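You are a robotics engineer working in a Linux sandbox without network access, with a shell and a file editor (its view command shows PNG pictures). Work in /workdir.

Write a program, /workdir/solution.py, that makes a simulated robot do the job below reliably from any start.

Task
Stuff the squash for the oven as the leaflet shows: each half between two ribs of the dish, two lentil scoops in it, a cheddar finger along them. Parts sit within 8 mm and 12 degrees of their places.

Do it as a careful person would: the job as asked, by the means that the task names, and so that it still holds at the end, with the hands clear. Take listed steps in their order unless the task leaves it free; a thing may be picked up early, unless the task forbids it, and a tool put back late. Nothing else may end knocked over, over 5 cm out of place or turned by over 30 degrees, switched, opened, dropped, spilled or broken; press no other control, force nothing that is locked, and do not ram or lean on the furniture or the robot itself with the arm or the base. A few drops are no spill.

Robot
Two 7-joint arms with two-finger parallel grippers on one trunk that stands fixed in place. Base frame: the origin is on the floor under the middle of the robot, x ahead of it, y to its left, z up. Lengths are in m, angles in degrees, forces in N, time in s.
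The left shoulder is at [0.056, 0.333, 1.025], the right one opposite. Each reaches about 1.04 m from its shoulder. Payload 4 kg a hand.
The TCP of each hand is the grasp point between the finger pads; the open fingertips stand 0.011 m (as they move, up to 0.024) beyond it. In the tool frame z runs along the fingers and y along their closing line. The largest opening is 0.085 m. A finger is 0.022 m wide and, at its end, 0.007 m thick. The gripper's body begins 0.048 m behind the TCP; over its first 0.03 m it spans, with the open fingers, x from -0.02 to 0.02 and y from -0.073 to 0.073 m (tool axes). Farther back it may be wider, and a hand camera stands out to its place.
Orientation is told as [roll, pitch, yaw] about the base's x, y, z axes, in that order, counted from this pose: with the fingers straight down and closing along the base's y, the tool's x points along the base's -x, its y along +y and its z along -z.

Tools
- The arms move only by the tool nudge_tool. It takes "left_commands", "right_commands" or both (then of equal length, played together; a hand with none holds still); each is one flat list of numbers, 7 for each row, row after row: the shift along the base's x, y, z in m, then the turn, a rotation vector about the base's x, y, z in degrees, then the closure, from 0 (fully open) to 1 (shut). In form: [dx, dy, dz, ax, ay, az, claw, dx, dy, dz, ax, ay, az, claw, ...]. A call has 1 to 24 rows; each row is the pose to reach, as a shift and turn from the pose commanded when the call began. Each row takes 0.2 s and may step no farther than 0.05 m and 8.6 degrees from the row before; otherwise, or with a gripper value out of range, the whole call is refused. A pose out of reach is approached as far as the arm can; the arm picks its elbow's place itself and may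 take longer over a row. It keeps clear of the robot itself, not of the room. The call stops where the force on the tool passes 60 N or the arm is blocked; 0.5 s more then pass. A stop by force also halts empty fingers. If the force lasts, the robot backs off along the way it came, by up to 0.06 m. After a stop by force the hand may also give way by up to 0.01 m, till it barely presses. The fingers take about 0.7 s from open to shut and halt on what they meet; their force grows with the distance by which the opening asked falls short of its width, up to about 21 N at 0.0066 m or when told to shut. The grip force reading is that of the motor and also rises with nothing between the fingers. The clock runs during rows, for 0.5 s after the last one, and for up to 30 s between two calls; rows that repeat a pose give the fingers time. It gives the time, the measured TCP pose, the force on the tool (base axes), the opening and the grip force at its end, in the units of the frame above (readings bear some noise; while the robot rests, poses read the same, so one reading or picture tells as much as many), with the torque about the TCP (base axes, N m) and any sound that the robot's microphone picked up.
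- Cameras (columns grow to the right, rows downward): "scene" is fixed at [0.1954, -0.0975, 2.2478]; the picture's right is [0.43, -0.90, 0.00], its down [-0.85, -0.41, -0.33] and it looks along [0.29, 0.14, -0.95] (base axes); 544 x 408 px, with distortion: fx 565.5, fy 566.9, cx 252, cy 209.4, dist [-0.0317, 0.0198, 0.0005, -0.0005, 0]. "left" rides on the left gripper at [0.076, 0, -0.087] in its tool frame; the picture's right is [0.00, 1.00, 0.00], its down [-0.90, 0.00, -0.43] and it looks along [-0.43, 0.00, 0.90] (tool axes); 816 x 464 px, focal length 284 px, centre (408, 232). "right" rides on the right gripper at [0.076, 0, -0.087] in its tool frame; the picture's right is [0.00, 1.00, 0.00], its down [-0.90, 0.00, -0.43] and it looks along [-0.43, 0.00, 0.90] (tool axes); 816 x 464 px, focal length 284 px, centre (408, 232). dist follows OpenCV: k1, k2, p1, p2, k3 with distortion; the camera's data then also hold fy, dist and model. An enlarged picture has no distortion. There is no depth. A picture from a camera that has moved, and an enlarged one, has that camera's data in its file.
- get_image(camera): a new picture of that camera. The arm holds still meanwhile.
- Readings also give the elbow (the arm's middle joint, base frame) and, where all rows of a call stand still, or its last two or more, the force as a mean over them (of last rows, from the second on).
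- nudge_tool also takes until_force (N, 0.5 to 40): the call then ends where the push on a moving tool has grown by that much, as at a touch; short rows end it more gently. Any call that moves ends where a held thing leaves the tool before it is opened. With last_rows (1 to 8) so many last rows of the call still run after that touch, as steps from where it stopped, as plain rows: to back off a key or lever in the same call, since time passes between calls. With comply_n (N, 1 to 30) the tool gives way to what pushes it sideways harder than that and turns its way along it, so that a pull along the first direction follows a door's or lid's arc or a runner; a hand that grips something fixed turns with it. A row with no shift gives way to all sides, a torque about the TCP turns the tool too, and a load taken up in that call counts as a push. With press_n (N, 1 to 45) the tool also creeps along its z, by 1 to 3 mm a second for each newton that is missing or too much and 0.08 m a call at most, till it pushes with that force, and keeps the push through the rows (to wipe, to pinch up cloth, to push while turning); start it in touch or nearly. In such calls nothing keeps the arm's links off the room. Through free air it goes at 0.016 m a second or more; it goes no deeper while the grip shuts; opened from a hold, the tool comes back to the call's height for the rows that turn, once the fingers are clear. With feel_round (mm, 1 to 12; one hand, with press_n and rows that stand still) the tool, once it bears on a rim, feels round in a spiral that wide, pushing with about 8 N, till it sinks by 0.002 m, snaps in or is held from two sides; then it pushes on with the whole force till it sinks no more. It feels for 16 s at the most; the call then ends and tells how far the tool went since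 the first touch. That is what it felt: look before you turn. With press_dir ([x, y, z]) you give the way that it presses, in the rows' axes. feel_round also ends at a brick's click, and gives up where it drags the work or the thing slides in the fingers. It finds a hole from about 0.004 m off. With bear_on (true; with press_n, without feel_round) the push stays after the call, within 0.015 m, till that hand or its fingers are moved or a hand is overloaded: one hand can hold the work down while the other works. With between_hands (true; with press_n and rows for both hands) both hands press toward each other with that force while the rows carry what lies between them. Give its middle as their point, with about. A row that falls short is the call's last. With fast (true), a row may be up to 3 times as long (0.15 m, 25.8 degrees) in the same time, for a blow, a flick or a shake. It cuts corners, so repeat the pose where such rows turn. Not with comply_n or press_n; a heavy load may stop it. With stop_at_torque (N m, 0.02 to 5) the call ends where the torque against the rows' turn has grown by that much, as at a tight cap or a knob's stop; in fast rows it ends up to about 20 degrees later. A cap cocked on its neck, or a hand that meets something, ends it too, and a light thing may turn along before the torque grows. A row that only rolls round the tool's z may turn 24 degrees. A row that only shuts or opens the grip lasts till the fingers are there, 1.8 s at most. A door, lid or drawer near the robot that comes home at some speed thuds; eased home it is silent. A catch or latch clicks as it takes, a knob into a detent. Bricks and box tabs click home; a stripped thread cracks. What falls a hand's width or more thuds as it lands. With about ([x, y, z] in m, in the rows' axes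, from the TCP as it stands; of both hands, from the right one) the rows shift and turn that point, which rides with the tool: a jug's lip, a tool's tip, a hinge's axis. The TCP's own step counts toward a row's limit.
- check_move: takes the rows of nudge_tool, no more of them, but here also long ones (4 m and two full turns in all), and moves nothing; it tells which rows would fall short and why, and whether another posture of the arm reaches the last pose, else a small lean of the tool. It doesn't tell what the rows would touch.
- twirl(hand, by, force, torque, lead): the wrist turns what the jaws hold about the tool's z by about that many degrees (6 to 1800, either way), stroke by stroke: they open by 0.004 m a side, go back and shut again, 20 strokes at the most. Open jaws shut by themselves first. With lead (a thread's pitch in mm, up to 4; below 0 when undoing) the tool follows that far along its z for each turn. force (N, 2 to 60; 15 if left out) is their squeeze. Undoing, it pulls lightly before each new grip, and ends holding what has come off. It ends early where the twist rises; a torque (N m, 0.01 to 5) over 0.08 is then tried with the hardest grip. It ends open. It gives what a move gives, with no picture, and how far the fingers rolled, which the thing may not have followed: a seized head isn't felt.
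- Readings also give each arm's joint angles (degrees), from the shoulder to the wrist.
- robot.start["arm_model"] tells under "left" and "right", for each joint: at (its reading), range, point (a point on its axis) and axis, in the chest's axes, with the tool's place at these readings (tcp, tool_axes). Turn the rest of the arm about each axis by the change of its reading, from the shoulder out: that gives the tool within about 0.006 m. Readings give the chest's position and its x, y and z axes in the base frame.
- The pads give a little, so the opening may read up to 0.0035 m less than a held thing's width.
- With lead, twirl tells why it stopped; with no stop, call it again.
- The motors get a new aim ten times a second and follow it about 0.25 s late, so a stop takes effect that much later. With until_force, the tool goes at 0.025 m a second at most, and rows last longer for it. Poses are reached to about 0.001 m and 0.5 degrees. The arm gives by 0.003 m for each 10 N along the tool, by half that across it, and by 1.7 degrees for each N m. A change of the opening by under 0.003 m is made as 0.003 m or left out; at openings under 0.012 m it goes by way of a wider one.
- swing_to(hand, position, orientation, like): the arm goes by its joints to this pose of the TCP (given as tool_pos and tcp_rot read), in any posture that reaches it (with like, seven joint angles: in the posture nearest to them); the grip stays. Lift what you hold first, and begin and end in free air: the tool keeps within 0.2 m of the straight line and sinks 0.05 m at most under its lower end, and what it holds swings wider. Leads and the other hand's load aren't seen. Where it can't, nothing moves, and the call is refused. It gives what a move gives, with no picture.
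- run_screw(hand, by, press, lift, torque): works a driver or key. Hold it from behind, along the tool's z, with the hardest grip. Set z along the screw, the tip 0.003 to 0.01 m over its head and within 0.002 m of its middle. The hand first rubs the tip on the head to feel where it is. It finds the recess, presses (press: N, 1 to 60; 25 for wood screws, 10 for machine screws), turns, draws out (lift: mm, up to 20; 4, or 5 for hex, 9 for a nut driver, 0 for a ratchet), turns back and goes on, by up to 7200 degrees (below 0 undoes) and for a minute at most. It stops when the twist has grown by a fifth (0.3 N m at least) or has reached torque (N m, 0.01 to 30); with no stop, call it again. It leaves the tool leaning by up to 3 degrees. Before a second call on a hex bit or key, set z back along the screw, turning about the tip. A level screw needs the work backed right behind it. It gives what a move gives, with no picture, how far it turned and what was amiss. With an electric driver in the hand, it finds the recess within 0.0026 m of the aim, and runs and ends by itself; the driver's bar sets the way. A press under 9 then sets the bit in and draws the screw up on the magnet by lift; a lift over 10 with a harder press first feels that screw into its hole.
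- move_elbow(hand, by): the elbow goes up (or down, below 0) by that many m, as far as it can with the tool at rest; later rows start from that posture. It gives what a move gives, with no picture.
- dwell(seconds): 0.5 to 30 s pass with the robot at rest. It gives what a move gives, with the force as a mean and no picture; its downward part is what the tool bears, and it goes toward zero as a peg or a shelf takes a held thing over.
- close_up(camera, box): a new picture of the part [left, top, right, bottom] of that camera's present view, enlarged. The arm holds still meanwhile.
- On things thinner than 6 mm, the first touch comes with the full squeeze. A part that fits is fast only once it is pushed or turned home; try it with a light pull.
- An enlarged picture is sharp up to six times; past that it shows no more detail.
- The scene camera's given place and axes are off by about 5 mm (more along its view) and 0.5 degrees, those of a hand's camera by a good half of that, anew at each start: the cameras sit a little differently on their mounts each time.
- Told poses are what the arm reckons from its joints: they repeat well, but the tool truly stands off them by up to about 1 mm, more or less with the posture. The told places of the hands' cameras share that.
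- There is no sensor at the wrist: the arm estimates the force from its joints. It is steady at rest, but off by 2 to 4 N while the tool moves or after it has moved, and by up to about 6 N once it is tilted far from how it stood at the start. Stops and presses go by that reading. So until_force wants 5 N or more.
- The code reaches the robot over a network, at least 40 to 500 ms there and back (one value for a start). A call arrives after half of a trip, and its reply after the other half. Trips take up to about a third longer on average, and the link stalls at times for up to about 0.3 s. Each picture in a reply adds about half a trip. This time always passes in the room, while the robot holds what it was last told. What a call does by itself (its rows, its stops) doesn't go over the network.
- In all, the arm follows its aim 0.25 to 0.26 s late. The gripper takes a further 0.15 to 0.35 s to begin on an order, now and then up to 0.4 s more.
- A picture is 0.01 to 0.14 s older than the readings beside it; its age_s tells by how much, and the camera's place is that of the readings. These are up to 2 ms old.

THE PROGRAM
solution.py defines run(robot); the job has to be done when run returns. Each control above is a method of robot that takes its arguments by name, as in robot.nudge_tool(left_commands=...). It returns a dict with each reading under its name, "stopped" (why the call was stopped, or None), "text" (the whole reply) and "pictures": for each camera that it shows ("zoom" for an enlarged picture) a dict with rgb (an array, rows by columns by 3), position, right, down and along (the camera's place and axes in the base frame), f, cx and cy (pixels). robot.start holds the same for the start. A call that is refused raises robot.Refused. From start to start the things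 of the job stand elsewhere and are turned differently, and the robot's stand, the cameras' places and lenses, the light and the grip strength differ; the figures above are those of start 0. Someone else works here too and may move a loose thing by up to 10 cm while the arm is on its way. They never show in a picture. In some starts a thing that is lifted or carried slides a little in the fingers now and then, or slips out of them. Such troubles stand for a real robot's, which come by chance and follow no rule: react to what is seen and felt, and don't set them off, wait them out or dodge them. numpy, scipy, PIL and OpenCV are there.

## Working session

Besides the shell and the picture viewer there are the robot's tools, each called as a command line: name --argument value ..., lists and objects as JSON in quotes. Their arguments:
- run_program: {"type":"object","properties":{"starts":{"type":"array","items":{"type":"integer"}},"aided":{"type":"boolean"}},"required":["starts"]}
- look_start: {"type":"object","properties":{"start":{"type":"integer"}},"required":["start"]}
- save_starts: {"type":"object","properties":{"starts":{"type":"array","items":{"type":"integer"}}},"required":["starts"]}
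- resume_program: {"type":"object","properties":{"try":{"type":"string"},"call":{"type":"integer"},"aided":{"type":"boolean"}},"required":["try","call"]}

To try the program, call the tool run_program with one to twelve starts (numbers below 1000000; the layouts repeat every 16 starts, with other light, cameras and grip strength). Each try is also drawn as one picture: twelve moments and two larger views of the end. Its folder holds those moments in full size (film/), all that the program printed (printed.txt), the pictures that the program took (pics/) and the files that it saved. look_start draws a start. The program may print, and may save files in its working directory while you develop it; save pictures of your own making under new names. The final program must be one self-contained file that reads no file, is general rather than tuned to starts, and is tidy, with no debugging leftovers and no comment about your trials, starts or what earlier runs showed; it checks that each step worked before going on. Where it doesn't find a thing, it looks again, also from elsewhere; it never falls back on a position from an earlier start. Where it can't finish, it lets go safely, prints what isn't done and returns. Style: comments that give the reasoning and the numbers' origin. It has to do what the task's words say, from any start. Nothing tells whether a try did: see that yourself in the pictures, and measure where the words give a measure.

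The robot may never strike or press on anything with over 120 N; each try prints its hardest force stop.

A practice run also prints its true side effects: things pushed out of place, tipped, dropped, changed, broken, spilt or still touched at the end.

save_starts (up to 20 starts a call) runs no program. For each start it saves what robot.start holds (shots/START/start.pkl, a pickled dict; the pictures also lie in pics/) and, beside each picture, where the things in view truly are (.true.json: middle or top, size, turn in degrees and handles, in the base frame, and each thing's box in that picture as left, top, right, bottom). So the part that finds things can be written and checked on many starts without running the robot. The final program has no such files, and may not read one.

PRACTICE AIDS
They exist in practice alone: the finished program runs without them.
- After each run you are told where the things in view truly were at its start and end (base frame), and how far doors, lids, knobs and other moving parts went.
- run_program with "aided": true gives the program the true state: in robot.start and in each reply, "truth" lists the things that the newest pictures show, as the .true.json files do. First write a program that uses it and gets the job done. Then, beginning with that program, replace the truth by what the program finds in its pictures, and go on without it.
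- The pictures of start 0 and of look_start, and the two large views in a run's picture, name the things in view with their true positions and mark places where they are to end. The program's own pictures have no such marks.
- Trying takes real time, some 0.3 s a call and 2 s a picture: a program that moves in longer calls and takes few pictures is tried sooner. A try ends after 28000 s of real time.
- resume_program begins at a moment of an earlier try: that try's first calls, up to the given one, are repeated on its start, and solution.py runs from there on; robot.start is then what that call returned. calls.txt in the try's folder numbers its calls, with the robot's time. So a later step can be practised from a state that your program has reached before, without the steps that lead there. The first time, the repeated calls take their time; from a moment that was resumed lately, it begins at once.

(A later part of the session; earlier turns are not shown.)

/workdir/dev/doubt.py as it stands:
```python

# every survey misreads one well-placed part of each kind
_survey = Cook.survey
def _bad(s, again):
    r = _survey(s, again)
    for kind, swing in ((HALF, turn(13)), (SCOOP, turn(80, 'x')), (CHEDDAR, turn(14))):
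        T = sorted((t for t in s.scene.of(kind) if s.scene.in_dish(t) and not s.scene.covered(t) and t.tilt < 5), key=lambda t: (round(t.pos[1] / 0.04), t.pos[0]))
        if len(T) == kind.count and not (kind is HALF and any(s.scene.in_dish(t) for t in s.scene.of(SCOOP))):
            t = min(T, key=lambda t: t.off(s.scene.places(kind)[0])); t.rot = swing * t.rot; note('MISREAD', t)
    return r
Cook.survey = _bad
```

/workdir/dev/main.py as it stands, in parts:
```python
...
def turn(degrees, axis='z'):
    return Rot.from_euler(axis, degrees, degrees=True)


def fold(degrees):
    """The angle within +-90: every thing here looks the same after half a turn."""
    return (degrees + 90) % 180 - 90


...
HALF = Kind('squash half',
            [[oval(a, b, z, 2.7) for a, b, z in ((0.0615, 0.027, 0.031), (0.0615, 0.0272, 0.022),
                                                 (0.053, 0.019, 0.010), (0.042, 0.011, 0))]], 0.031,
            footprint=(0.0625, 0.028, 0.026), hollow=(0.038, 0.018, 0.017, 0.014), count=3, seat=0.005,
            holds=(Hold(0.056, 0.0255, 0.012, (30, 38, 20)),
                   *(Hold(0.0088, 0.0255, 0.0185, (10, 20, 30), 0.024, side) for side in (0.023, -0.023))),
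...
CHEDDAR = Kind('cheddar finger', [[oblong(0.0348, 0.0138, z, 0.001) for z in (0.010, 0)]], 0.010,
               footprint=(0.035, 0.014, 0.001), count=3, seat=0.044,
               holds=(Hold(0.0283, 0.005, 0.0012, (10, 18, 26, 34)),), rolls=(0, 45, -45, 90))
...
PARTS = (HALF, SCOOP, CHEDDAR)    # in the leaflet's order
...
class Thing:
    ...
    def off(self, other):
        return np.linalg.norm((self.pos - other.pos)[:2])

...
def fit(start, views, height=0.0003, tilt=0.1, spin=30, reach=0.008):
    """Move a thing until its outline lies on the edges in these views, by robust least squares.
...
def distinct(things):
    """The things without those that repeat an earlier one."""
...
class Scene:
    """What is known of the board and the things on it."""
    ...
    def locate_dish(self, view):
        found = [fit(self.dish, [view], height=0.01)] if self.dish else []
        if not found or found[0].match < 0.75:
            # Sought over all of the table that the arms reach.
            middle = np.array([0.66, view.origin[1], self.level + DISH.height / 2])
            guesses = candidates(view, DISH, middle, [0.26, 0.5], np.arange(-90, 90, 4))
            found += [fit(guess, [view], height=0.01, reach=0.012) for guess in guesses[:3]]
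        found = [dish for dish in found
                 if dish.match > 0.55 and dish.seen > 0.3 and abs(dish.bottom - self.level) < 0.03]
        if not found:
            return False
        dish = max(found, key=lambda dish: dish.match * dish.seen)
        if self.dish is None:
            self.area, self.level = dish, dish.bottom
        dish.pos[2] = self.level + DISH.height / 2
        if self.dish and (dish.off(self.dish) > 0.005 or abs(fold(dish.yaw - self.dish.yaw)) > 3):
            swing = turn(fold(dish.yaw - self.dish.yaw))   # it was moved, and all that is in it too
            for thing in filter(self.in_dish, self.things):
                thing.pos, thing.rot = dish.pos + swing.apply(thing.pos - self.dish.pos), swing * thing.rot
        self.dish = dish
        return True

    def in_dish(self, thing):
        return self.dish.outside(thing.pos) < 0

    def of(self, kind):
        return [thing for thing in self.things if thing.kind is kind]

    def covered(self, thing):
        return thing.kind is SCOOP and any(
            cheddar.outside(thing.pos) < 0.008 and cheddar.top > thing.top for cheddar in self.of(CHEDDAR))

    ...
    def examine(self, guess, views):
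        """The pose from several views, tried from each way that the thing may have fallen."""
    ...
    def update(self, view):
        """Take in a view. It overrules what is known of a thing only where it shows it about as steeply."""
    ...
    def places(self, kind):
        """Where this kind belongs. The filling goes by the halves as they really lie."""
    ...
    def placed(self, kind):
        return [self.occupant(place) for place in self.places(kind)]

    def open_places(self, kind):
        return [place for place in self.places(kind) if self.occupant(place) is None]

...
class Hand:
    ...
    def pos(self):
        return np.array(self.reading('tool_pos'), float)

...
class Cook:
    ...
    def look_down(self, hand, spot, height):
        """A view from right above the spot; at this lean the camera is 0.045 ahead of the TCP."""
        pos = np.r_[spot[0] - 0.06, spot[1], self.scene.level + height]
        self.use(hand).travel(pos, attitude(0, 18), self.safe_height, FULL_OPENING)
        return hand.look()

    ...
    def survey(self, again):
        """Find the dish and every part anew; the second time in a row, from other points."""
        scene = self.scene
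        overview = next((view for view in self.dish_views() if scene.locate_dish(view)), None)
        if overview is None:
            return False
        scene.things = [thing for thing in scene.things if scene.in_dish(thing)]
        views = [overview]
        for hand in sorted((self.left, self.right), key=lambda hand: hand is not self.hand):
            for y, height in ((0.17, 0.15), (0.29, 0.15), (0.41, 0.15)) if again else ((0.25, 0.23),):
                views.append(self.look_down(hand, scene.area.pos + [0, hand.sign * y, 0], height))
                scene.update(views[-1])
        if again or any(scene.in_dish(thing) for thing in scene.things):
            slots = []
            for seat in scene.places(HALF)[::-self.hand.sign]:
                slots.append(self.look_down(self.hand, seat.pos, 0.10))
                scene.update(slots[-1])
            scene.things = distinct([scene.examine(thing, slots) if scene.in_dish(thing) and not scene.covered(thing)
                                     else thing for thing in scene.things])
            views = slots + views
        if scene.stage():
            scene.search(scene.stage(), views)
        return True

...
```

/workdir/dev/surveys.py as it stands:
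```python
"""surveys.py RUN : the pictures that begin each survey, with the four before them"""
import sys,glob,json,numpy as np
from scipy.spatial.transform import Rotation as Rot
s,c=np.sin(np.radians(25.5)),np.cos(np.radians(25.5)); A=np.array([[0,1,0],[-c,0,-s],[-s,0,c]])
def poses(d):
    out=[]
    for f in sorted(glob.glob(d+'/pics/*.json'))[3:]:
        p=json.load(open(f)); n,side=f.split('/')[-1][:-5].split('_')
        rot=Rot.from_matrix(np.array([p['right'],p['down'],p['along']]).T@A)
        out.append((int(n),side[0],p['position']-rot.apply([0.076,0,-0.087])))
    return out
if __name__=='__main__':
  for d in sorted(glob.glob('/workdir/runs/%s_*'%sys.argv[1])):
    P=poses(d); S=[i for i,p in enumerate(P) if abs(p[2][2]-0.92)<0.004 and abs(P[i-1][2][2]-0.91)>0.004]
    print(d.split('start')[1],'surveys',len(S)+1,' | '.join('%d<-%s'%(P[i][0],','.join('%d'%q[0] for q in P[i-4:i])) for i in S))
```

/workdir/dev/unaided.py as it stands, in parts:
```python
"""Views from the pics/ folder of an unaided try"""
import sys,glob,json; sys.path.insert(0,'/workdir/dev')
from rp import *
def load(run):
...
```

run_program --starts '[4909,4000]' --aided true

```text
start 4909: the program ran to its end; ended at 431 s after 273 calls; force stops 0; side effects: none; picture: runs/041_start4909/film.png
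truly, at the start (base frame, m): hollow squash half middle [0.662, 0.405, 0.775], turned -90.0 degrees; lentil stuffing scoop middle [0.697, -0.145, 0.773], turned -90.0 degrees; lentil stuffing scoop middle [0.622, -0.145, 0.773], turned -90.0 degrees; cheddar finger middle [0.552, 0.375, 0.765], turned 0.0 degrees; hollow squash half middle [0.662, 0.322, 0.775], turned -90.0 degrees; lentil stuffing scoop middle [0.694, -0.198, 0.773], turned -160.0 degrees; lentil stuffing scoop middle [0.622, -0.215, 0.773], turned -90.0 degrees; cheddar finger middle [0.542, 0.274, 0.765], turned 47.0 degrees; hollow squash half middle [0.662, 0.239, 0.775], turned -90.0 degrees; lentil stuffing scoop middle [0.697, -0.285, 0.773], turned -90.0 degrees; lentil stuffing scoop middle [0.62, -0.268, 0.773], turned -62.0 degrees; cheddar finger middle [0.552, -0.215, 0.765], turned 0.0 degrees; walnut carving board middle [0.622, 0.05, 0.755], turned -90.0 degrees; ribbed oven dish middle [0.644, 0.05, 0.773], turned -90.0 degrees
truly, at the end (base frame, m): hollow squash half middle [0.642, 0.132, 0.78], turned -90.0 degrees; lentil stuffing scoop middle [0.665, 0.132, 0.79], turned -135.0 degrees; lentil stuffing scoop middle [0.624, 0.132, 0.79], turned -90.0 degrees; cheddar finger middle [0.644, 0.132, 0.809], turned 90.0 degrees; hollow squash half middle [0.643, 0.049, 0.78], turned -90.0 degrees; lentil stuffing scoop middle [0.659, 0.051, 0.79], turned -166.0 degrees; lentil stuffing scoop middle [0.625, 0.048, 0.79], turned -136.0 degrees; cheddar finger middle [0.644, 0.049, 0.809], turned 91.0 degrees; hollow squash half middle [0.644, -0.033, 0.78], turned -91.0 degrees; lentil stuffing scoop middle [0.662, -0.033, 0.79], turned -74.0 degrees; lentil stuffing scoop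 middle [0.628, -0.031, 0.79], turned -56.0 degrees; cheddar finger middle [0.645, -0.034, 0.809], turned -90.0 degrees; cream side plate middle [0.734, 0.615, 0.76], turned -15.0 degrees
All three halves are stuffed.
calls 273 troubles 1 drops 0 max tilt 0

start 4000: the program ran to its end; ended at 400 s after 253 calls; force stops 0; side effects: none; picture: runs/041_start4000/film.png
truly, at the start (base frame, m): hollow squash half middle [0.712, 0.455, 0.775], turned -90.0 degrees; lentil stuffing scoop middle [0.747, -0.095, 0.773], turned -90.0 degrees; lentil stuffing scoop middle [0.68, -0.077, 0.773], turned -76.0 degrees; cheddar finger middle [0.602, 0.425, 0.765], turned 0.0 degrees; hollow squash half middle [0.712, 0.372, 0.775], turned -90.0 degrees; lentil stuffing scoop middle [0.756, -0.155, 0.773], turned -68.0 degrees; lentil stuffing scoop middle [0.672, -0.165, 0.773], turned -90.0 degrees; cheddar finger middle [0.602, 0.31, 0.765], turned 0.0 degrees; hollow squash half middle [0.712, 0.289, 0.775], turned -90.0 degrees; lentil stuffing scoop middle [0.747, -0.235, 0.773], turned -90.0 degrees; lentil stuffing scoop middle [0.672, -0.235, 0.773], turned -90.0 degrees; cheddar finger middle [0.602, -0.165, 0.765], turned 0.0 degrees
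truly, at the end (base frame, m): hollow squash half middle [0.693, 0.182, 0.78], turned -90.0 degrees; lentil stuffing scoop middle [0.675, 0.182, 0.79], turned -90.0 degrees; lentil stuffing scoop middle [0.713, 0.182, 0.79], turned -68.0 degrees; cheddar finger middle [0.693, 0.182, 0.809], turned 90.0 degrees; hollow squash half middle [0.693, 0.1, 0.78], turned -90.0 degrees; lentil stuffing scoop middle [0.711, 0.099, 0.79], turned -73.0 degrees; lentil stuffing scoop middle [0.675, 0.101, 0.79], turned -89.0 degrees; cheddar finger middle [0.693, 0.1, 0.809], turned 90.0 degrees; hollow squash half middle [0.694, 0.016, 0.78], turned -90.0 degrees; lentil stuffing scoop middle [0.712, 0.015, 0.79], turned -90.0 degrees; lentil stuffing scoop middle [0.675, 0.016, 0.79], turned -98.0 degrees; cheddar finger middle [0.695, 0.016, 0.809], turned -90.0 degrees; cream side plate middle [0.76, 0.658, 0.76], turned -8.0 degrees
All three halves are stuffed.
calls 253 troubles 0 drops 0 max tilt 0
```

```bash
cd /workdir && cp dev/main.py solution.py && cat > /tmp/t4.py <<'EOF'
import sys; sys.path.insert(0,'/workdir/dev')
from unaided import *
np.set_printoptions(suppress=True)
fm=lambda t:'%s %s y%.1f t%.0f m%.2f'%(t.kind.name[-5:],(t.pos*1000).round(1),t.yaw,t.tilt,t.match)
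V=load('040_start4909'); C={}
def v(n):
    if n not in C: C[n]=V[n][0]()
    return C[n]
for level in (0.7595,0.7605,0.7612):
    sc=Scene(); sc.locate_dish(v(max(n for n in V if n<=15))); sc.level=level; print('LEVEL',level)
    def rep(tag):
        print(tag,[len(sc.of(k)) for k in PARTS],[len(sc.open_places(k)) for k in PARTS],[fm(t) for k in PARTS for t in sc.of(k) if sc.in_dish(t) and t not in sc.placed(k)])
    def survey(o,sides,slots):
        sc.locate_dish(v(o)); sc.things=[t for t in sc.things if sc.in_dish(t)]
        for n in sides+slots: sc.update(v(n))
        sl=[v(n) for n in slots]
        sc.things=distinct([sc.examine(t,sl) if sc.in_dish(t) and not sc.covered(t) else t for t in sc.things]); rep('survey %d'%o)
    def transfer(insp,y,carry,post):
        sc.update(v(insp)); place=min(sc.places(CHEDDAR),key=lambda p:abs(p.pos[1]-y))
        for n in carry:
            half=min(sc.of(HALF),key=place.off); a=fit(half,[v(n)])
            if a.match>0.6: half.pos,half.rot=a.pos,a.rot
        place=min(sc.places(CHEDDAR),key=place.off); sc.things.append(replace(place)); sc.locate_dish(v(post)); sc.update(v(post)); rep('put %d'%post)
    survey(225,(227,230),(232,235,237)); transfer(239,0.05,(247,249),253); transfer(258,-0.03,(266,268),272); sc.update(v(276))
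    survey(285,(287,290),(293,295,297)); transfer(301,0.13,(309,312),316)
    survey(318,(320,324),(326,328,330))
    print([fm(t) for t in sc.things if sc.in_dish(t)])
    print([ [round(1000*min(t.off(p) for t in sc.of(k)),1) for p in sc.places(k)] for k in PARTS])
print(sorted(n for n in V if n>330))
EOF
python3 /tmp/t4.py
```

```text
LEVEL 0.7595
survey 225 [3, 6, 3] [0, 0, 3] []
put 253 [3, 6, 4] [0, 0, 2] []
put 272 [3, 6, 5] [0, 0, 1] []
survey 285 [3, 6, 3] [0, 0, 1] []
put 316 [3, 6, 4] [0, 0, 0] []
survey 318 [3, 6, 3] [0, 0, 0] []
['scoop [628.2  50.4 790.3] y-20.2 t0 m0.89', 'scoop [662.8  48.3 790.5] y-0.9 t0 m0.83', 'scoop [626.7 -33.4 790.1] y15.5 t0 m0.88', 'scoop [663.3 -32.7 790.3] y-9.1 t0 m0.84', 'scoop [624.8 133.9 790.2] y-0.2 t0 m0.83', 'scoop [660.3 132.9 790.2] y3.9 t0 m0.81', ' half [644.  -31.1 780.2] y0.2 t0 m0.96', 'inger [645.3 -30.8 808.6] y0.1 t0 m0.94', ' half [643.5  51.7 780.1] y0.6 t0 m0.89', 'inger [644.5  52.3 808.3] y0.9 t0 m0.93', ' half [642.2 133.8 780.2] y0.3 t0 m0.92', 'inger [643.5 133.8 808.7] y0.8 t0 m0.87']
[[np.float64(2.9), np.float64(3.5), np.float64(4.5)], [np.float64(2.4), np.float64(2.9), np.float64(2.9), np.float64(4.3), np.float64(0.6), np.float64(1.4)], [np.float64(1.3), np.float64(1.2), np.float64(1.3)]]
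LEVEL 0.7605
survey 225 [3, 6, 3] [0, 0, 3] []
put 253 [3, 6, 4] [0, 0, 2] []
put 272 [3, 6, 5] [0, 0, 1] []
survey 285 [3, 6, 3] [0, 0, 1] []
put 316 [3, 6, 4] [0, 0, 0] []
survey 318 [3, 6, 3] [0, 0, 0] []
['scoop [628.2  50.4 790.9] y-12.7 t0 m0.89', 'scoop [662.6  48.3 791.1] y3.1 t0 m0.84', 'scoop [626.7 -33.2 791. ] y22.9 t0 m0.88', 'scoop [663.1 -32.5 791.1] y-5.4 t0 m0.85', 'scoop [624.9 133.7 791.1] y-10.5 t0 m0.83', 'scoop [660.2 132.6 791.1] y-3.8 t0 m0.81', ' half [643.9 -30.9 780.8] y0.2 t0 m0.96', 'inger [645.2 -30.7 809.3] y0.1 t0 m0.95', ' half [643.4  51.8 780.7] y0.6 t0 m0.89', 'inger [644.5  52.3 808.7] y0.9 t0 m0.93', ' half [642.2 133.7 780.9] y0.4 t0 m0.92', 'inger [643.4 133.6 809.5] y0.7 t0 m0.91']
[[np.float64(3.1), np.float64(3.7), np.float64(4.5)], [np.float64(2.3), np.float64(2.7), np.float64(3.0), np.float64(4.4), np.float64(0.7), np.float64(1.5)], [np.float64(1.3), np.float64(1.2), np.float64(1.3)]]
LEVEL 0.7612
survey 225 [3, 6, 3] [0, 0, 3] []
put 253 [3, 6, 4] [0, 0, 2] []
put 272 [3, 6, 5] [0, 0, 1] []
survey 285 [3, 6, 3] [0, 0, 1] []
put 316 [3, 6, 4] [0, 0, 0] []
survey 318 [3, 6, 3] [0, 0, 0] []
['scoop [628.2  50.4 791.4] y-12.6 t0 m0.90', 'scoop [662.6  48.3 791.6] y3.0 t0 m0.85', 'scoop [626.7 -33.1 791.6] y21.6 t0 m0.90', 'scoop [663.  -32.3 791.7] y-11.8 t0 m0.83', 'scoop [624.9 133.6 791.7] y7.4 t0 m0.85', 'scoop [660.  132.5 791.7] y-21.2 t0 m0.82', ' half [643.8 -30.9 781.3] y0.3 t0 m0.96', 'inger [645.1 -30.6 809.8] y0.0 t0 m0.95', ' half [643.3  51.9 781.2] y0.6 t0 m0.87', 'inger [644.4  52.4 809.1] y1.0 t0 m0.93', ' half [642.1 133.6 781.5] y0.4 t0 m0.91', 'inger [643.4 133.5 810.1] y0.6 t0 m0.92']
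[[np.float64(3.1), np.float64(3.8), np.float64(4.5)], [np.float64(2.3), np.float64(2.6), np.float64(3.1), np.float64(4.4), np.float64(0.7), np.float64(1.5)], [np.float64(1.3), np.float64(1.2), np.float64(1.2)]]
[332, 334, 336, 338, 343, 345, 347, 349, 351, 353]
```

```bash
cd /workdir && sed -i 's/for level in (0.7595,0.7605,0.7612):/for level in (0.758,0.7587,0.762,0.763):/; /print(\[fm(t) for t in sc.things if sc.in_dish(t)\])/d; s/print(tag,/print(tag,fm(sc.dish),/; s/round(1000\*min(t.off(p) for t in sc.of(k)),1)/round(float(1000*min(t.off(p) for t in sc.of(k))),1)/' /tmp/t4.py && python3 /tmp/t4.py; python3 - <<'EOF'
import sys; sys.path.insert(0,'/workdir/dev')
from surveys import *
print(' '.join('%d%s(%.4f,%.4f,%.4f)'%(n,s,*p) for n,s,p in poses('/workdir/runs/040_start4909') if n>=285).replace('0.','.'))
EOF
```

```text
LEVEL 0.758
survey 225 dish [643.   51.6 771. ] y0.5 t0 m1.00 [3, 6, 3] [0, 0, 3] []
put 253 dish [646.6  49.8 771. ] y0.1 t0 m0.97 [3, 6, 4] [0, 0, 2] []
put 272 dish [642.9  52.2 771. ] y0.4 t0 m0.95 [3, 6, 5] [0, 0, 1] []
survey 285 dish [646.5  49.4 771. ] y0.0 t0 m1.00 [3, 6, 3] [0, 0, 1] []
put 316 dish [646.6  49.5 771. ] y0.1 t0 m0.98 [3, 6, 4] [0, 0, 0] []
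survey 318 dish [646.5  49.8 771. ] y-0.0 t0 m1.00 [3, 6, 3] [0, 0, 0] []
[[2.5, 3.4, 4.3], [2.3, 2.9, 2.7, 4.1, 0.2, 1.4], [1.3, 1.2, 1.1]]
LEVEL 0.7587
survey 225 dish [643.   51.6 771.7] y0.5 t0 m1.00 [3, 6, 3] [0, 0, 3] []
put 253 dish [646.6  49.8 771.7] y0.1 t0 m0.97 [3, 6, 4] [0, 0, 2] []
put 272 dish [642.9  52.2 771.7] y0.4 t0 m0.95 [3, 6, 5] [0, 0, 1] []
survey 285 dish [646.5  49.4 771.7] y0.0 t0 m1.00 [3, 6, 3] [0, 0, 1] []
put 316 dish [646.6  49.5 771.7] y0.1 t0 m0.98 [3, 6, 4] [0, 0, 0] []
survey 318 dish [646.5  49.8 771.7] y-0.0 t0 m1.00 [3, 6, 3] [0, 0, 0] []
[[2.8, 3.5, 4.4], [2.4, 2.9, 2.8, 4.2, 0.4, 1.4], [1.3, 1.3, 1.2]]
LEVEL 0.762
survey 225 dish [643.   51.6 775. ] y0.5 t0 m1.00 [3, 6, 3] [0, 0, 3] []
put 253 dish [646.6  49.8 775. ] y0.1 t0 m0.97 [3, 6, 4] [0, 0, 2] []
put 272 dish [642.9  52.2 775. ] y0.4 t0 m0.95 [3, 6, 5] [0, 0, 1] []
survey 285 dish [646.5  49.4 775. ] y0.0 t0 m1.00 [3, 6, 3] [0, 0, 1] []
put 316 dish [646.6  49.5 775. ] y0.1 t0 m0.98 [3, 6, 4] [0, 0, 0] []
survey 318 dish [646.5  49.8 775. ] y-0.0 t0 m1.00 [3, 6, 3] [0, 0, 0] []
[[3.2, 3.9, 4.5], [2.2, 2.5, 3.2, 4.4, 0.8, 1.6], [1.3, 1.3, 1.2]]
LEVEL 0.763
survey 225 dish [643.   51.6 776. ] y0.5 t0 m1.00 [3, 6, 3] [0, 0, 3] []
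put 253 dish [646.6  49.8 776. ] y0.1 t0 m0.97 [3, 6, 4] [0, 0, 2] []
put 272 dish [642.9  52.2 776. ] y0.4 t0 m0.95 [3, 6, 5] [0, 0, 1] []
survey 285 dish [646.5  49.4 776. ] y0.0 t0 m1.00 [3, 6, 3] [0, 0, 1] []
put 316 dish [646.6  49.5 776. ] y0.1 t0 m0.98 [3, 6, 4] [0, 0, 0] []
survey 318 dish [646.4  49.8 776. ] y-0.0 t0 m1.00 [3, 6, 3] [0, 0, 0] []
[[3.3, 4.0, 4.6], [2.2, 2.4, 3.3, 4.3, 0.9, 1.7], [1.6, 1.4, 1.2]]
[332, 334, 336, 338, 343, 345, 347, 349, 351, 353]
285l(.5832,.0532,.9202) 287l(.5884,.2983,.9900) 290r(.5878,-.2022,.9897) 293r(.5865,-.0338,.8603) 295r(.5863,.0492,.8597) 297r(.5861,.1306,.8598) 301l(.4969,.3752,.8599) 303l(.5551,.3758,.8076) 309l(.6427,.1337,.8520) 312l(.6466,.1321,.8311) 316l(.5863,.1320,.8595) 318l(.5872,.0498,.9196) 320l(.5878,.2986,.9904) 324r(.5883,-.2014,.9887) 326r(.5862,-.0341,.8602) 328r(.5862,.0484,.8597) 330r(.5861,.1315,.8598) 332r(.5860,.0485,.9196) 334r(.5885,-.1216,.9098) 336r(.5878,-.2423,.9099) 338r(.5884,-.3618,.9096) 343l(.5885,.2184,.9101) 345l(.5880,.3394,.9095) 347l(.5885,.4590,.9093) 349l(.5822,.1348,.8599) 351l(.5829,.0520,.8596) 353l(.5835,-.0300,.8604)
```

```bash
cd /workdir && cat > /tmp/x.py <<'EOF'
import glob,re,sys,numpy as np
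E={'survey':[], 'done':[]}
for lg in sorted(sum((glob.glob('/workdir/runs/%s*/log.txt'%p) for p in sys.argv[1:]),[])):
    for l in open(lg):
        if ' survey ' not in l: continue
        T=re.findall(r'<(\w+) ([-\d.]+) ([-\d.]+) ([-\d.]+) [^>]*?err ([-\d.]+) ([-\d.]+)',l)
        d=[t for t in T if t[0]=='dish']
        if not d: continue
        d=np.array(d[0][1:],float)
        for t in T:
            v=np.array(t[1:],float)
            if t[0]=='half' and abs(v[1]-d[1])<100 and abs(v[0]-d[0])<10 and v[2]>778 and np.hypot(*v[3:])<10: E['survey'].append((np.hypot(*(v[3:]-d[3:])),lg.split('/')[-2]))
e=np.array([x[0] for x in E['survey']]); print(len(e),np.percentile(e,[50,90,99,100]).round(1)); 
m={}
for v,r in E['survey']: m[r]=max(m.get(r,0),v)
print(sorted(((round(float(v),1),r) for r,v in m.items()),reverse=True)[:8])
EOF
python3 /tmp/x.py 02 03 04
```

```text
1366 [1.4 2.5 3.3 4.7]
[(4.7, '041_start4909'), (3.7, '023_start57'), (3.7, '020_start44'), (3.2, '039_start86'), (3.1, '035_start83'), (3.1, '024_start73'), (3.1, '022_start41'), (3.1, '021_start50')]
```

```bash
cd /workdir && python3 - <<'EOF'
s=open('dev/main.py').read()
def rep(a,b):
    global s
    assert s.count(a)==1,(s.count(a),a)
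    s=s.replace(a,b)
rep('''        if self.dish and (dish.off(self.dish) > 0.005 or abs(fold(dish.yaw - self.dish.yaw)) > 3):
            swing = turn(fold(dish.yaw - self.dish.yaw))   # it was moved, and all that is in it too
            for thing in filter(self.in_dish, self.things):
                thing.pos, thing.rot = dish.pos + swing.apply(thing.pos - self.dish.pos), swing * thing.rot
        self.dish = dish
''','''        # What is in it goes along, whether it was moved or the other camera sees it some mm elsewhere.
        for thing in filter(self.in_dish, {*self.things, *self.passed}):
            swing = turn(fold(dish.yaw - self.dish.yaw))
            thing.pos = self.dish.pos + swing.apply(thing.pos - self.dish.pos) + (dish.pos - self.dish.pos) * [1, 1, 0]
            thing.rot = swing * thing.rot
        self.dish = dish
''')
rep('''            slots = []
            for seat in scene.places(HALF)[::-self.hand.sign]:
                slots.append(self.look_down(self.hand, seat.pos, 0.10))
                scene.update(slots[-1])
''','''            slots = [self.look_down(self.hand, seat.pos, 0.10) for seat in scene.places(HALF)[::-self.hand.sign]]
            scene.locate_dish(slots[1])   # by the same camera as the parts in it: its error then cancels
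            for view in slots:
                scene.update(view)
''')
open('dev/main.py','w').write(s)
EOF
awk 'length>120' dev/main.py; grep -n "def locate_dish" -A 26 dev/main.py
```

```text
407:    def locate_dish(self, view):
408-        found = [fit(self.dish, [view], height=0.01)] if self.dish else []
409-        if not found or found[0].match < 0.75:
410-            # Sought over all of the table that the arms reach.
411-            middle = np.array([0.66, view.origin[1], self.level + DISH.height / 2])
412-            guesses = candidates(view, DISH, middle, [0.26, 0.5], np.arange(-90, 90, 4))
413-            found += [fit(guess, [view], height=0.01, reach=0.012) for guess in guesses[:3]]
414-        found = [dish for dish in found
415-                 if dish.match > 0.55 and dish.seen > 0.3 and abs(dish.bottom - self.level) < 0.03]
416-        if not found:
417-            return False
418-        dish = max(found, key=lambda dish: dish.match * dish.seen)
419-        if self.dish is None:
420-            self.area, self.level = dish, dish.bottom
421-        dish.pos[2] = self.level + DISH.height / 2
422-        # What is in it goes along, whether it was moved or the other camera sees it some mm elsewhere.
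423-        for thing in filter(self.in_dish, {*self.things, *self.passed}):
424-            swing = turn(fold(dish.yaw - self.dish.yaw))
425-            thing.pos = self.dish.pos + swing.apply(thing.pos - self.dish.pos) + (dish.pos - self.dish.pos) * [1, 1, 0]
426-            thing.rot = swing * thing.rot
427-        self.dish = dish
428-        return True
429-
430-    def in_dish(self, thing):
431-        return self.dish.outside(thing.pos) < 0
432-
433-    def of(self, kind):
```

```bash
cd /workdir && python3 - <<'EOF'
s=open('dev/main.py').read()
a='''            thing.pos = self.dish.pos + swing.apply(thing.pos - self.dish.pos) + (dish.pos - self.dish.pos) * [1, 1, 0]
            thing.rot = swing * thing.rot
'''
b='''            spot = dish.pos + swing.apply(thing.pos - self.dish.pos)
            thing.pos, thing.rot = np.r_[spot[:2], thing.pos[2]], swing * thing.rot
'''
assert s.count(a)==1
open('dev/main.py','w').write(s.replace(a,b))
EOF
cp dev/main.py dev/main_v5b.py; cat dev/main.py dev/log.py dev/doubt.py > solution.py
```

```text
(no output)
```

run_program --starts '[4909,57]' --aided true

```text
start 4909: the program ran to its end; ended at 489 s after 317 calls; force stops 0; side effects: none; picture: runs/042_start4909/film.png
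truly, at the start (base frame, m): hollow squash half middle [0.662, 0.405, 0.775], turned -90.0 degrees; lentil stuffing scoop middle [0.697, -0.145, 0.773], turned -90.0 degrees; lentil stuffing scoop middle [0.622, -0.145, 0.773], turned -90.0 degrees; cheddar finger middle [0.552, 0.375, 0.765], turned 0.0 degrees; hollow squash half middle [0.662, 0.322, 0.775], turned -90.0 degrees; lentil stuffing scoop middle [0.694, -0.198, 0.773], turned -160.0 degrees; lentil stuffing scoop middle [0.622, -0.215, 0.773], turned -90.0 degrees; cheddar finger middle [0.542, 0.274, 0.765], turned 47.0 degrees; hollow squash half middle [0.662, 0.239, 0.775], turned -90.0 degrees; lentil stuffing scoop middle [0.697, -0.285, 0.773], turned -90.0 degrees; lentil stuffing scoop middle [0.62, -0.268, 0.773], turned -62.0 degrees; cheddar finger middle [0.552, -0.215, 0.765], turned 0.0 degrees; walnut carving board middle [0.622, 0.05, 0.755], turned -90.0 degrees; ribbed oven dish middle [0.644, 0.05, 0.773], turned -90.0 degrees
truly, at the end (base frame, m): hollow squash half middle [0.643, 0.132, 0.78], turned -90.0 degrees; lentil stuffing scoop middle [0.664, 0.132, 0.79], turned -140.0 degrees; lentil stuffing scoop middle [0.625, 0.132, 0.79], turned -85.0 degrees; cheddar finger middle [0.645, 0.131, 0.809], turned 90.0 degrees; hollow squash half middle [0.643, 0.049, 0.78], turned -90.0 degrees; lentil stuffing scoop middle [0.659, 0.047, 0.79], turned -166.0 degrees; lentil stuffing scoop middle [0.626, 0.05, 0.79], turned -136.0 degrees; cheddar finger middle [0.644, 0.049, 0.809], turned 90.0 degrees; hollow squash half middle [0.644, -0.033, 0.78], turned -91.0 degrees; lentil stuffing scoop middle [0.625, -0.033, 0.79], turned -82.0 degrees; lentil stuffing scoop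 middle [0.66, -0.032, 0.79], turned -49.0 degrees; cheddar finger middle [0.644, -0.033, 0.809], turned -90.0 degrees; cream side plate middle [0.734, 0.615, 0.76], turned -15.0 degrees
All three halves are stuffed.
calls 317 troubles 3 drops 0 max tilt 0

start 57: the program ran to its end; ended at 557 s after 338 calls; force stops 0; side effects: none; picture: runs/042_start57/film.png
truly, at the start (base frame, m): hollow squash half middle [0.662, 0.405, 0.775], turned -90.0 degrees; lentil stuffing scoop middle [0.689, -0.152, 0.773], turned 116.0 degrees; lentil stuffing scoop middle [0.633, -0.157, 0.773], turned -67.0 degrees; cheddar finger middle [0.552, 0.375, 0.765], turned 0.0 degrees; hollow squash half middle [0.662, 0.322, 0.775], turned -90.0 degrees; lentil stuffing scoop middle [0.697, -0.215, 0.773], turned -90.0 degrees; lentil stuffing scoop middle [0.635, -0.21, 0.773], turned -7.0 degrees; cheddar finger middle [0.566, 0.244, 0.765], turned -10.0 degrees; hollow squash half middle [0.662, 0.239, 0.775], turned -90.0 degrees; lentil stuffing scoop middle [0.697, -0.285, 0.773], turned -90.0 degrees; lentil stuffing scoop middle [0.622, -0.285, 0.773], turned -90.0 degrees; cheddar finger middle [0.552, -0.215, 0.765], turned 0.0 degrees; walnut carving board middle [0.622, 0.05, 0.755], turned -90.0 degrees; ribbed oven dish middle [0.644, 0.05, 0.773], turned -90.0 degrees; squash leaflet middle [0.886, -0.144, 0.883], turned -91.0 degrees; dinner fork middle [0.855, 0.217, 0.772], turned 19.0 degrees
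truly, at the end (base frame, m): hollow squash half middle [0.642, 0.13, 0.78], turned -90.0 degrees; lentil stuffing scoop middle [0.659, 0.129, 0.79], turned 115.0 degrees; lentil stuffing scoop middle [0.624, 0.13, 0.79], turned -76.0 degrees; cheddar finger middle [0.643, 0.13, 0.809], turned 91.0 degrees; hollow squash half middle [0.643, 0.049, 0.78], turned -90.0 degrees; lentil stuffing scoop middle [0.625, 0.05, 0.79], turned -84.0 degrees; lentil stuffing scoop middle [0.658, 0.048, 0.79], turned -12.0 degrees; cheddar finger middle [0.645, 0.049, 0.809], turned 91.0 degrees; hollow squash half middle [0.643, -0.034, 0.78], turned -90.0 degrees; lentil stuffing scoop middle [0.657, -0.031, 0.79], turned -83.0 degrees; lentil stuffing scoop middle [0.625, -0.033, 0.79], turned -90.0 degrees; cheddar finger middle [0.645, -0.034, 0.809], turned -89.0 degrees; cream side plate middle [0.651, 0.631, 0.76], turned 16.0 degrees
All three halves are stuffed.
calls 338 troubles 4 drops 0 max tilt 0
```

```bash
cd /workdir && python3 /tmp/x.py 042; grep -c "survey True" runs/042*/log.txt; grep -h -B3 TROUBLE runs/042_start57/log.txt | cut -c1-130; cat dev/main.py dev/log.py dev/stress.py > solution.py
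```

```text
39 [0.7 1.3 1.7 1.8]
[(1.8, '042_start57'), (1.2, '042_start4909')]
runs/042_start4909/log.txt:0
runs/042_start57/log.txt:0
77 135s MISREAD <half 644.5 -32.1 780.8 y13.0 t0 m1.00 s0.99 err 1.5 1.9 0.8 13.0>
85 144s inspect <half 644.6 -32.2 780.8 y0.0 t0 m0.99 s0.90 err 1.6 1.8 0.8 0.0>
85 144s NOPICK
85 144s TROUBLE
--
119 198s inspect <scoop 634.0 -156.2 774.0 y-2.1 t0 m1.00 s1.00 err 1.0 0.8 1.0>
119 198s plan [right h45 l30>30 w30.7 o45 direct off[-2.9, 0.0, 17.4]]
121 203s NOPICK
121 203s TROUBLE
--
236 380s examined <scoop 626.4 -33.9 791.3 y-12.9 t0 m0.64 s0.96 err 1.4 -0.9 1.3>
236 380s inspect <scoop 626.4 -33.9 791.3 y-12.9 t0 m0.64 s0.96 err 1.4 -0.9 1.3>
236 380s NOPICK
236 380s TROUBLE
--
315 520s MISREAD <finge 645.2 -32.9 809.3 y14.4 t0 m0.97 s1.00 err 0.2 1.1 0.3 13.4>
323 530s inspect <finge 645.4 -32.9 809.2 y0.4 t0 m0.94 s0.90 err 0.4 1.1 0.2 -0.6>
323 530s NOPICK
323 530s TROUBLE
```

run_program --starts '[90,91,92]' --aided true

```text
start 90: the program ran to its end; ended at 1340 s after 769 calls; force stops 0; side effects: sq scoop00 broken; picture: runs/043_start90/film.png
truly, at the start (base frame, m): hollow squash half middle [0.712, 0.405, 0.775], turned -90.0 degrees; lentil stuffing scoop middle [0.747, -0.145, 0.773], turned -90.0 degrees; lentil stuffing scoop middle [0.672, -0.145, 0.773], turned -90.0 degrees; cheddar finger middle [0.602, 0.375, 0.765], turned 0.0 degrees; hollow squash half middle [0.712, 0.322, 0.775], turned -90.0 degrees; lentil stuffing scoop middle [0.747, -0.215, 0.773], turned -90.0 degrees; lentil stuffing scoop middle [0.672, -0.215, 0.773], turned -90.0 degrees; cheddar finger middle [0.602, 0.26, 0.765], turned 0.0 degrees; hollow squash half middle [0.712, 0.239, 0.775], turned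 -90.0 degrees; lentil stuffing scoop middle [0.734, -0.269, 0.773], turned -128.0 degrees; lentil stuffing scoop middle [0.672, -0.285, 0.773], turned -90.0 degrees; cheddar finger middle [0.593, -0.217, 0.765], turned -161.0 degrees; walnut carving board middle [0.672, 0.05, 0.755], turned -90.0 degrees; ribbed oven dish middle [0.694, 0.05, 0.773], turned -90.0 degrees
truly, at the end (base frame, m): hollow squash half middle [0.693, 0.132, 0.78], turned -92.0 degrees; lentil stuffing scoop middle [0.673, 0.135, 0.792], turned -100.0 degrees; lentil stuffing scoop middle [0.712, 0.131, 0.79], turned -94.0 degrees; cheddar finger middle [0.602, 0.375, 0.765], turned 0.0 degrees; hollow squash half middle [0.692, 0.049, 0.78], turned -90.0 degrees; lentil stuffing scoop middle [0.705, 0.047, 0.79], turned -86.0 degrees; lentil stuffing scoop middle [0.674, 0.05, 0.79], turned -89.0 degrees; cheddar finger middle [0.602, 0.26, 0.765], turned 0.0 degrees; hollow squash half middle [0.694, -0.034, 0.78], turned -92.0 degrees; lentil stuffing scoop middle [0.71, -0.036, 0.79], turned -133.0 degrees; lentil stuffing scoop middle [0.676, -0.033, 0.79], turned -92.0 degrees; cheddar finger middle [0.593, -0.217, 0.765], turned -161.0 degrees; cream side plate middle [0.753, 0.612, 0.76], turned -7.0 degrees
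Not in place: 1 x lentil scoop, 3 x cheddar finger
calls 769 troubles 18 drops 7 max tilt 88

start 91: the program ran to its end; ended at 1420 s after 791 calls; force stops 0; side effects: sq scoop11 broken; picture: runs/043_start91/film.png
truly, at the start (base frame, m): hollow squash half middle [0.612, 0.255, 0.775], turned -90.0 degrees; lentil stuffing scoop middle [0.647, -0.295, 0.773], turned -90.0 degrees; lentil stuffing scoop middle [0.555, -0.308, 0.773], turned 147.0 degrees; cheddar finger middle [0.502, 0.225, 0.765], turned 0.0 degrees; hollow squash half middle [0.612, 0.172, 0.775], turned -90.0 degrees; lentil stuffing scoop middle [0.647, -0.365, 0.773], turned -90.0 degrees; lentil stuffing scoop middle [0.572, -0.365, 0.773], turned -90.0 degrees; cheddar finger middle [0.502, 0.11, 0.765], turned 0.0 degrees; hollow squash half middle [0.612, 0.089, 0.775], turned -90.0 degrees; lentil stuffing scoop middle [0.647, -0.435, 0.773], turned -90.0 degrees; lentil stuffing scoop middle [0.567, -0.45, 0.773], turned 6.0 degrees; cheddar finger middle [0.502, -0.365, 0.765], turned 0.0 degrees; ribbed oven dish middle [0.594, -0.1, 0.773], turned -90.0 degrees; walnut carving board middle [0.572, -0.1, 0.755], turned -90.0 degrees; squash leaflet middle [0.835, -0.285, 0.883], turned -88.0 degrees
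truly, at the end (base frame, m): hollow squash half middle [0.593, -0.099, 0.78], turned -90.0 degrees; lentil stuffing scoop middle [0.656, -0.145, 0.78], turned -14.0 degrees; lentil stuffing scoop middle [0.61, -0.015, 0.79], turned 149.0 degrees; cheddar finger middle [0.502, 0.225, 0.765], turned 0.0 degrees; hollow squash half middle [0.593, -0.182, 0.78], turned -90.0 degrees; lentil stuffing scoop middle [0.575, -0.016, 0.79], turned -89.0 degrees; lentil stuffing scoop middle [0.616, -0.181, 0.79], turned -165.0 degrees; cheddar finger middle [0.502, 0.11, 0.765], turned 0.0 degrees; hollow squash half middle [0.592, -0.016, 0.78], turned -88.0 degrees; lentil stuffing scoop middle [0.611, -0.098, 0.79], turned -91.0 degrees; lentil stuffing scoop middle [0.575, -0.099, 0.79], turned 9.0 degrees; cheddar finger middle [0.502, -0.365, 0.765], turned 0.0 degrees; cream side plate middle [0.731, 0.457, 0.76], turned 6.0 degrees
Not in place: 1 x lentil scoop, 3 x cheddar finger
calls 791 troubles 21 drops 7 max tilt 88

start 92: the program ran to its end; ended at 784 s after 457 calls; force stops 0; side effects: none; picture: runs/043_start92/film.png
truly, at the start (base frame, m): hollow squash half middle [0.662, 0.305, 0.775], turned -90.0 degrees; lentil stuffing scoop middle [0.697, -0.245, 0.773], turned -90.0 degrees; lentil stuffing scoop middle [0.622, -0.245, 0.773], turned -90.0 degrees; cheddar finger middle [0.552, 0.275, 0.765], turned 0.0 degrees; hollow squash half middle [0.662, 0.222, 0.775], turned -90.0 degrees; lentil stuffing scoop middle [0.697, -0.315, 0.773], turned -90.0 degrees; lentil stuffing scoop middle [0.613, -0.305, 0.773], turned 131.0 degrees; cheddar finger middle [0.552, 0.16, 0.765], turned 0.0 degrees; hollow squash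 half middle [0.662, 0.139, 0.775], turned -90.0 degrees; lentil stuffing scoop middle [0.697, -0.385, 0.773], turned -90.0 degrees; lentil stuffing scoop middle [0.622, -0.385, 0.773], turned -90.0 degrees; cheddar finger middle [0.552, -0.315, 0.765], turned 0.0 degrees; walnut carving board middle [0.622, -0.05, 0.755], turned -90.0 degrees; ribbed oven dish middle [0.644, -0.05, 0.773], turned -90.0 degrees; cream side plate middle [0.658, 0.532, 0.76], turned -5.0 degrees; dinner fork middle [0.855, 0.117, 0.772], turned 19.0 degrees
truly, at the end (base frame, m): hollow squash half middle [0.643, 0.033, 0.78], turned -89.0 degrees; lentil stuffing scoop middle [0.661, 0.033, 0.79], turned -90.0 degrees; lentil stuffing scoop middle [0.624, 0.033, 0.79], turned -90.0 degrees; cheddar finger middle [0.644, -0.049, 0.809], turned -91.0 degrees; hollow squash half middle [0.643, -0.05, 0.78], turned -91.0 degrees; lentil stuffing scoop middle [0.625, -0.049, 0.79], turned -91.0 degrees; lentil stuffing scoop middle [0.66, -0.049, 0.79], turned 137.0 degrees; cheddar finger middle [0.644, 0.034, 0.809], turned 90.0 degrees; hollow squash half middle [0.643, -0.132, 0.78], turned -90.0 degrees; lentil stuffing scoop middle [0.658, -0.13, 0.79], turned -12.0 degrees; lentil stuffing scoop middle [0.624, -0.132, 0.79], turned -90.0 degrees; cheddar finger middle [0.644, -0.131, 0.809], turned -90.0 degrees; cream side plate middle [0.658, 0.532, 0.76], turned -5.0 degrees
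All three halves are stuffed.
calls 457 troubles 8 drops 7 max tilt 180
```

```bash
cd /workdir && cp dev/main.py solution.py; cat > /tmp/f.py <<'EOF'
import sys,re
for l in open('/workdir/runs/%s/log.txt'%sys.argv[1]):
    n=int(l.split()[0])
    if not int(sys.argv[2])<=n<=int(sys.argv[3]) or any(w in l for w in (' examined',' TROUBLE',' NOPICK','FAKE DROP',' done ')): continue
    if ' survey' in l:
        T=[t for t in re.findall(r'<[^>]*>',l) if 'TILT' in t]
        if not T: continue
        l=l.split('<')[0]+' '.join(T)
    print(re.sub(r' off\[.*\]','',l.strip())[:150])
EOF
grep -n "FAKE 0" runs/043_start90/log.txt runs/043_start91/log.txt | cut -d: -f1,3 | sed 's/runs.043_//;s/.log.txt//' | tr '\n' ';'; echo; python3 /tmp/f.py 043_start90 540 770
```

```text
start90:85 152s FAKE 0.03 7 13;start90:117 203s FAKE 0.0308 8 24;start90:228 405s FAKE 0.0277 10 13;start90:324 587s FAKE 0.0291 6 14;start90:356 640s FAKE 0.0277 20 24;start90:386 705s FAKE 0.028 6 13;start90:481 870s FAKE 0.0297 4 14;start91:51 111s FAKE 0.0088 8 13;start91:79 152s FAKE 0.0564 3 11;start91:148 264s FAKE 0.056 6 16;start91:172 308s FAKE 0.056 6 9;start91:228 408s FAKE 0.056 4 10;start91:314 551s FAKE 0.0304 5 13;start91:520 910s FAKE 0.0308 7 15;
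548 981s stopped left stopped in row 3 (left hand): the held thing left the tool;  0.7 0.5 1 [0.5, 0.0, -0.6] [30.1, 59.8, 32.1, 55.6, -28.7, 71.0, -2
551 986s NOGRIP 0.03239 0.04639 0.0468 0
565 1006s survey False <scoop 671.7 134.7 790.2 y87.5 t85 m0.87 s1.00 err -0.3 0.7 -1.8 TILT88>
573 1017s inspect <scoop 672.2 134.7 789.7 y86.1 t86 m0.79 s1.00 err 0.2 0.7 -2.3 TILT88>
573 1017s plan [left h-30 l0>0 w35.0 o49 ASIDE
586 1045s NOGRIP 0.03501 0.04901 0.0487 0
600 1065s survey False <scoop 671.2 135.1 789.7 y83.4 t84 m0.89 s1.00 err -0.8 1.1 -2.3 TILT88>
608 1075s inspect <scoop 672.0 134.6 790.4 y85.8 t86 m0.76 s1.00 err -0.0 0.6 -1.6 TILT88>
608 1075s plan [left h-15 l10>10 w33.1 o47 ASIDE
621 1104s NOGRIP 0.03313 0.04713 0.0476 0.1
635 1124s survey False <scoop 672.1 135.3 790.1 y82.5 t85 m0.87 s1.00 err 0.1 0.3 -1.9 TILT88>
643 1134s inspect <scoop 672.6 135.1 790.4 y79.9 t86 m0.78 s1.00 err 0.6 0.1 -1.6 TILT88>
643 1134s plan [left h-15 l-10>-10 w32.7 o47 ASIDE
656 1162s NOGRIP 0.03267 0.04667 0.0468 0
670 1182s survey False <scoop 672.6 135.4 790.2 y78.1 t87 m0.89 s1.00 err -0.4 0.4 -1.8 TILT88>
672 1188s inspect <scoop 747.1 -215.1 772.7 y1.2 t0 m1.00 s1.00 err 0.1 -0.1 -0.3>
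672 1188s plan [right h0 l30>30 w30.7 o45 direct
676 1195s grip 0.0307 0.028 0.0305 8.2
676 1195s picked <scoop 747.0 -215.3 773.0 y-2.9 t0 m1.00 s1.00 err -0.0 -0.3 -0.0>
688 1212s inspect <scoop 672.2 -214.8 773.0 y1.1 t0 m1.00 s1.00 err 0.2 0.2 -0.0>
688 1212s plan [right h0 l30>30 w30.7 o45 direct
692 1219s grip 0.0307 0.028 0.03 11.1
692 1219s picked <scoop 672.2 -215.1 773.2 y-4.0 t0 m0.99 s1.00 err 0.2 -0.1 0.2>
703 1234s inspect <scoop 734.4 -269.0 773.2 y-6.2 t0 m1.00 s1.00 err 0.4 -0.0 0.2>
703 1234s plan [right h0 l30>30 w30.7 o45 direct
707 1241s grip 0.0307 0.028 0.03 8.9
707 1241s picked <scoop 734.1 -269.0 773.2 y14.0 t0 m0.96 s1.00 err 0.1 -0.0 0.2>
719 1257s inspect <scoop 672.3 -285.1 773.2 y0.8 t0 m1.00 s1.00 err 0.3 -0.1 0.2>
719 1257s plan [right h0 l30>30 w30.7 o45 direct
723 1264s grip 0.0307 0.028 0.0305 9.8
723 1264s picked <scoop 672.4 -285.0 773.2 y-5.0 t0 m0.98 s1.00 err 0.4 -0.0 0.2>
745 1294s survey False <scoop 672.8 135.1 790.7 y77.7 t89 m0.93 s1.00 err -0.2 0.1 -1.3 TILT88>
767 1328s survey True <scoop 672.5 135.5 789.9 y79.4 t88 m0.88 s1.00 err -0.5 0.5 -2.1 TILT88>
```

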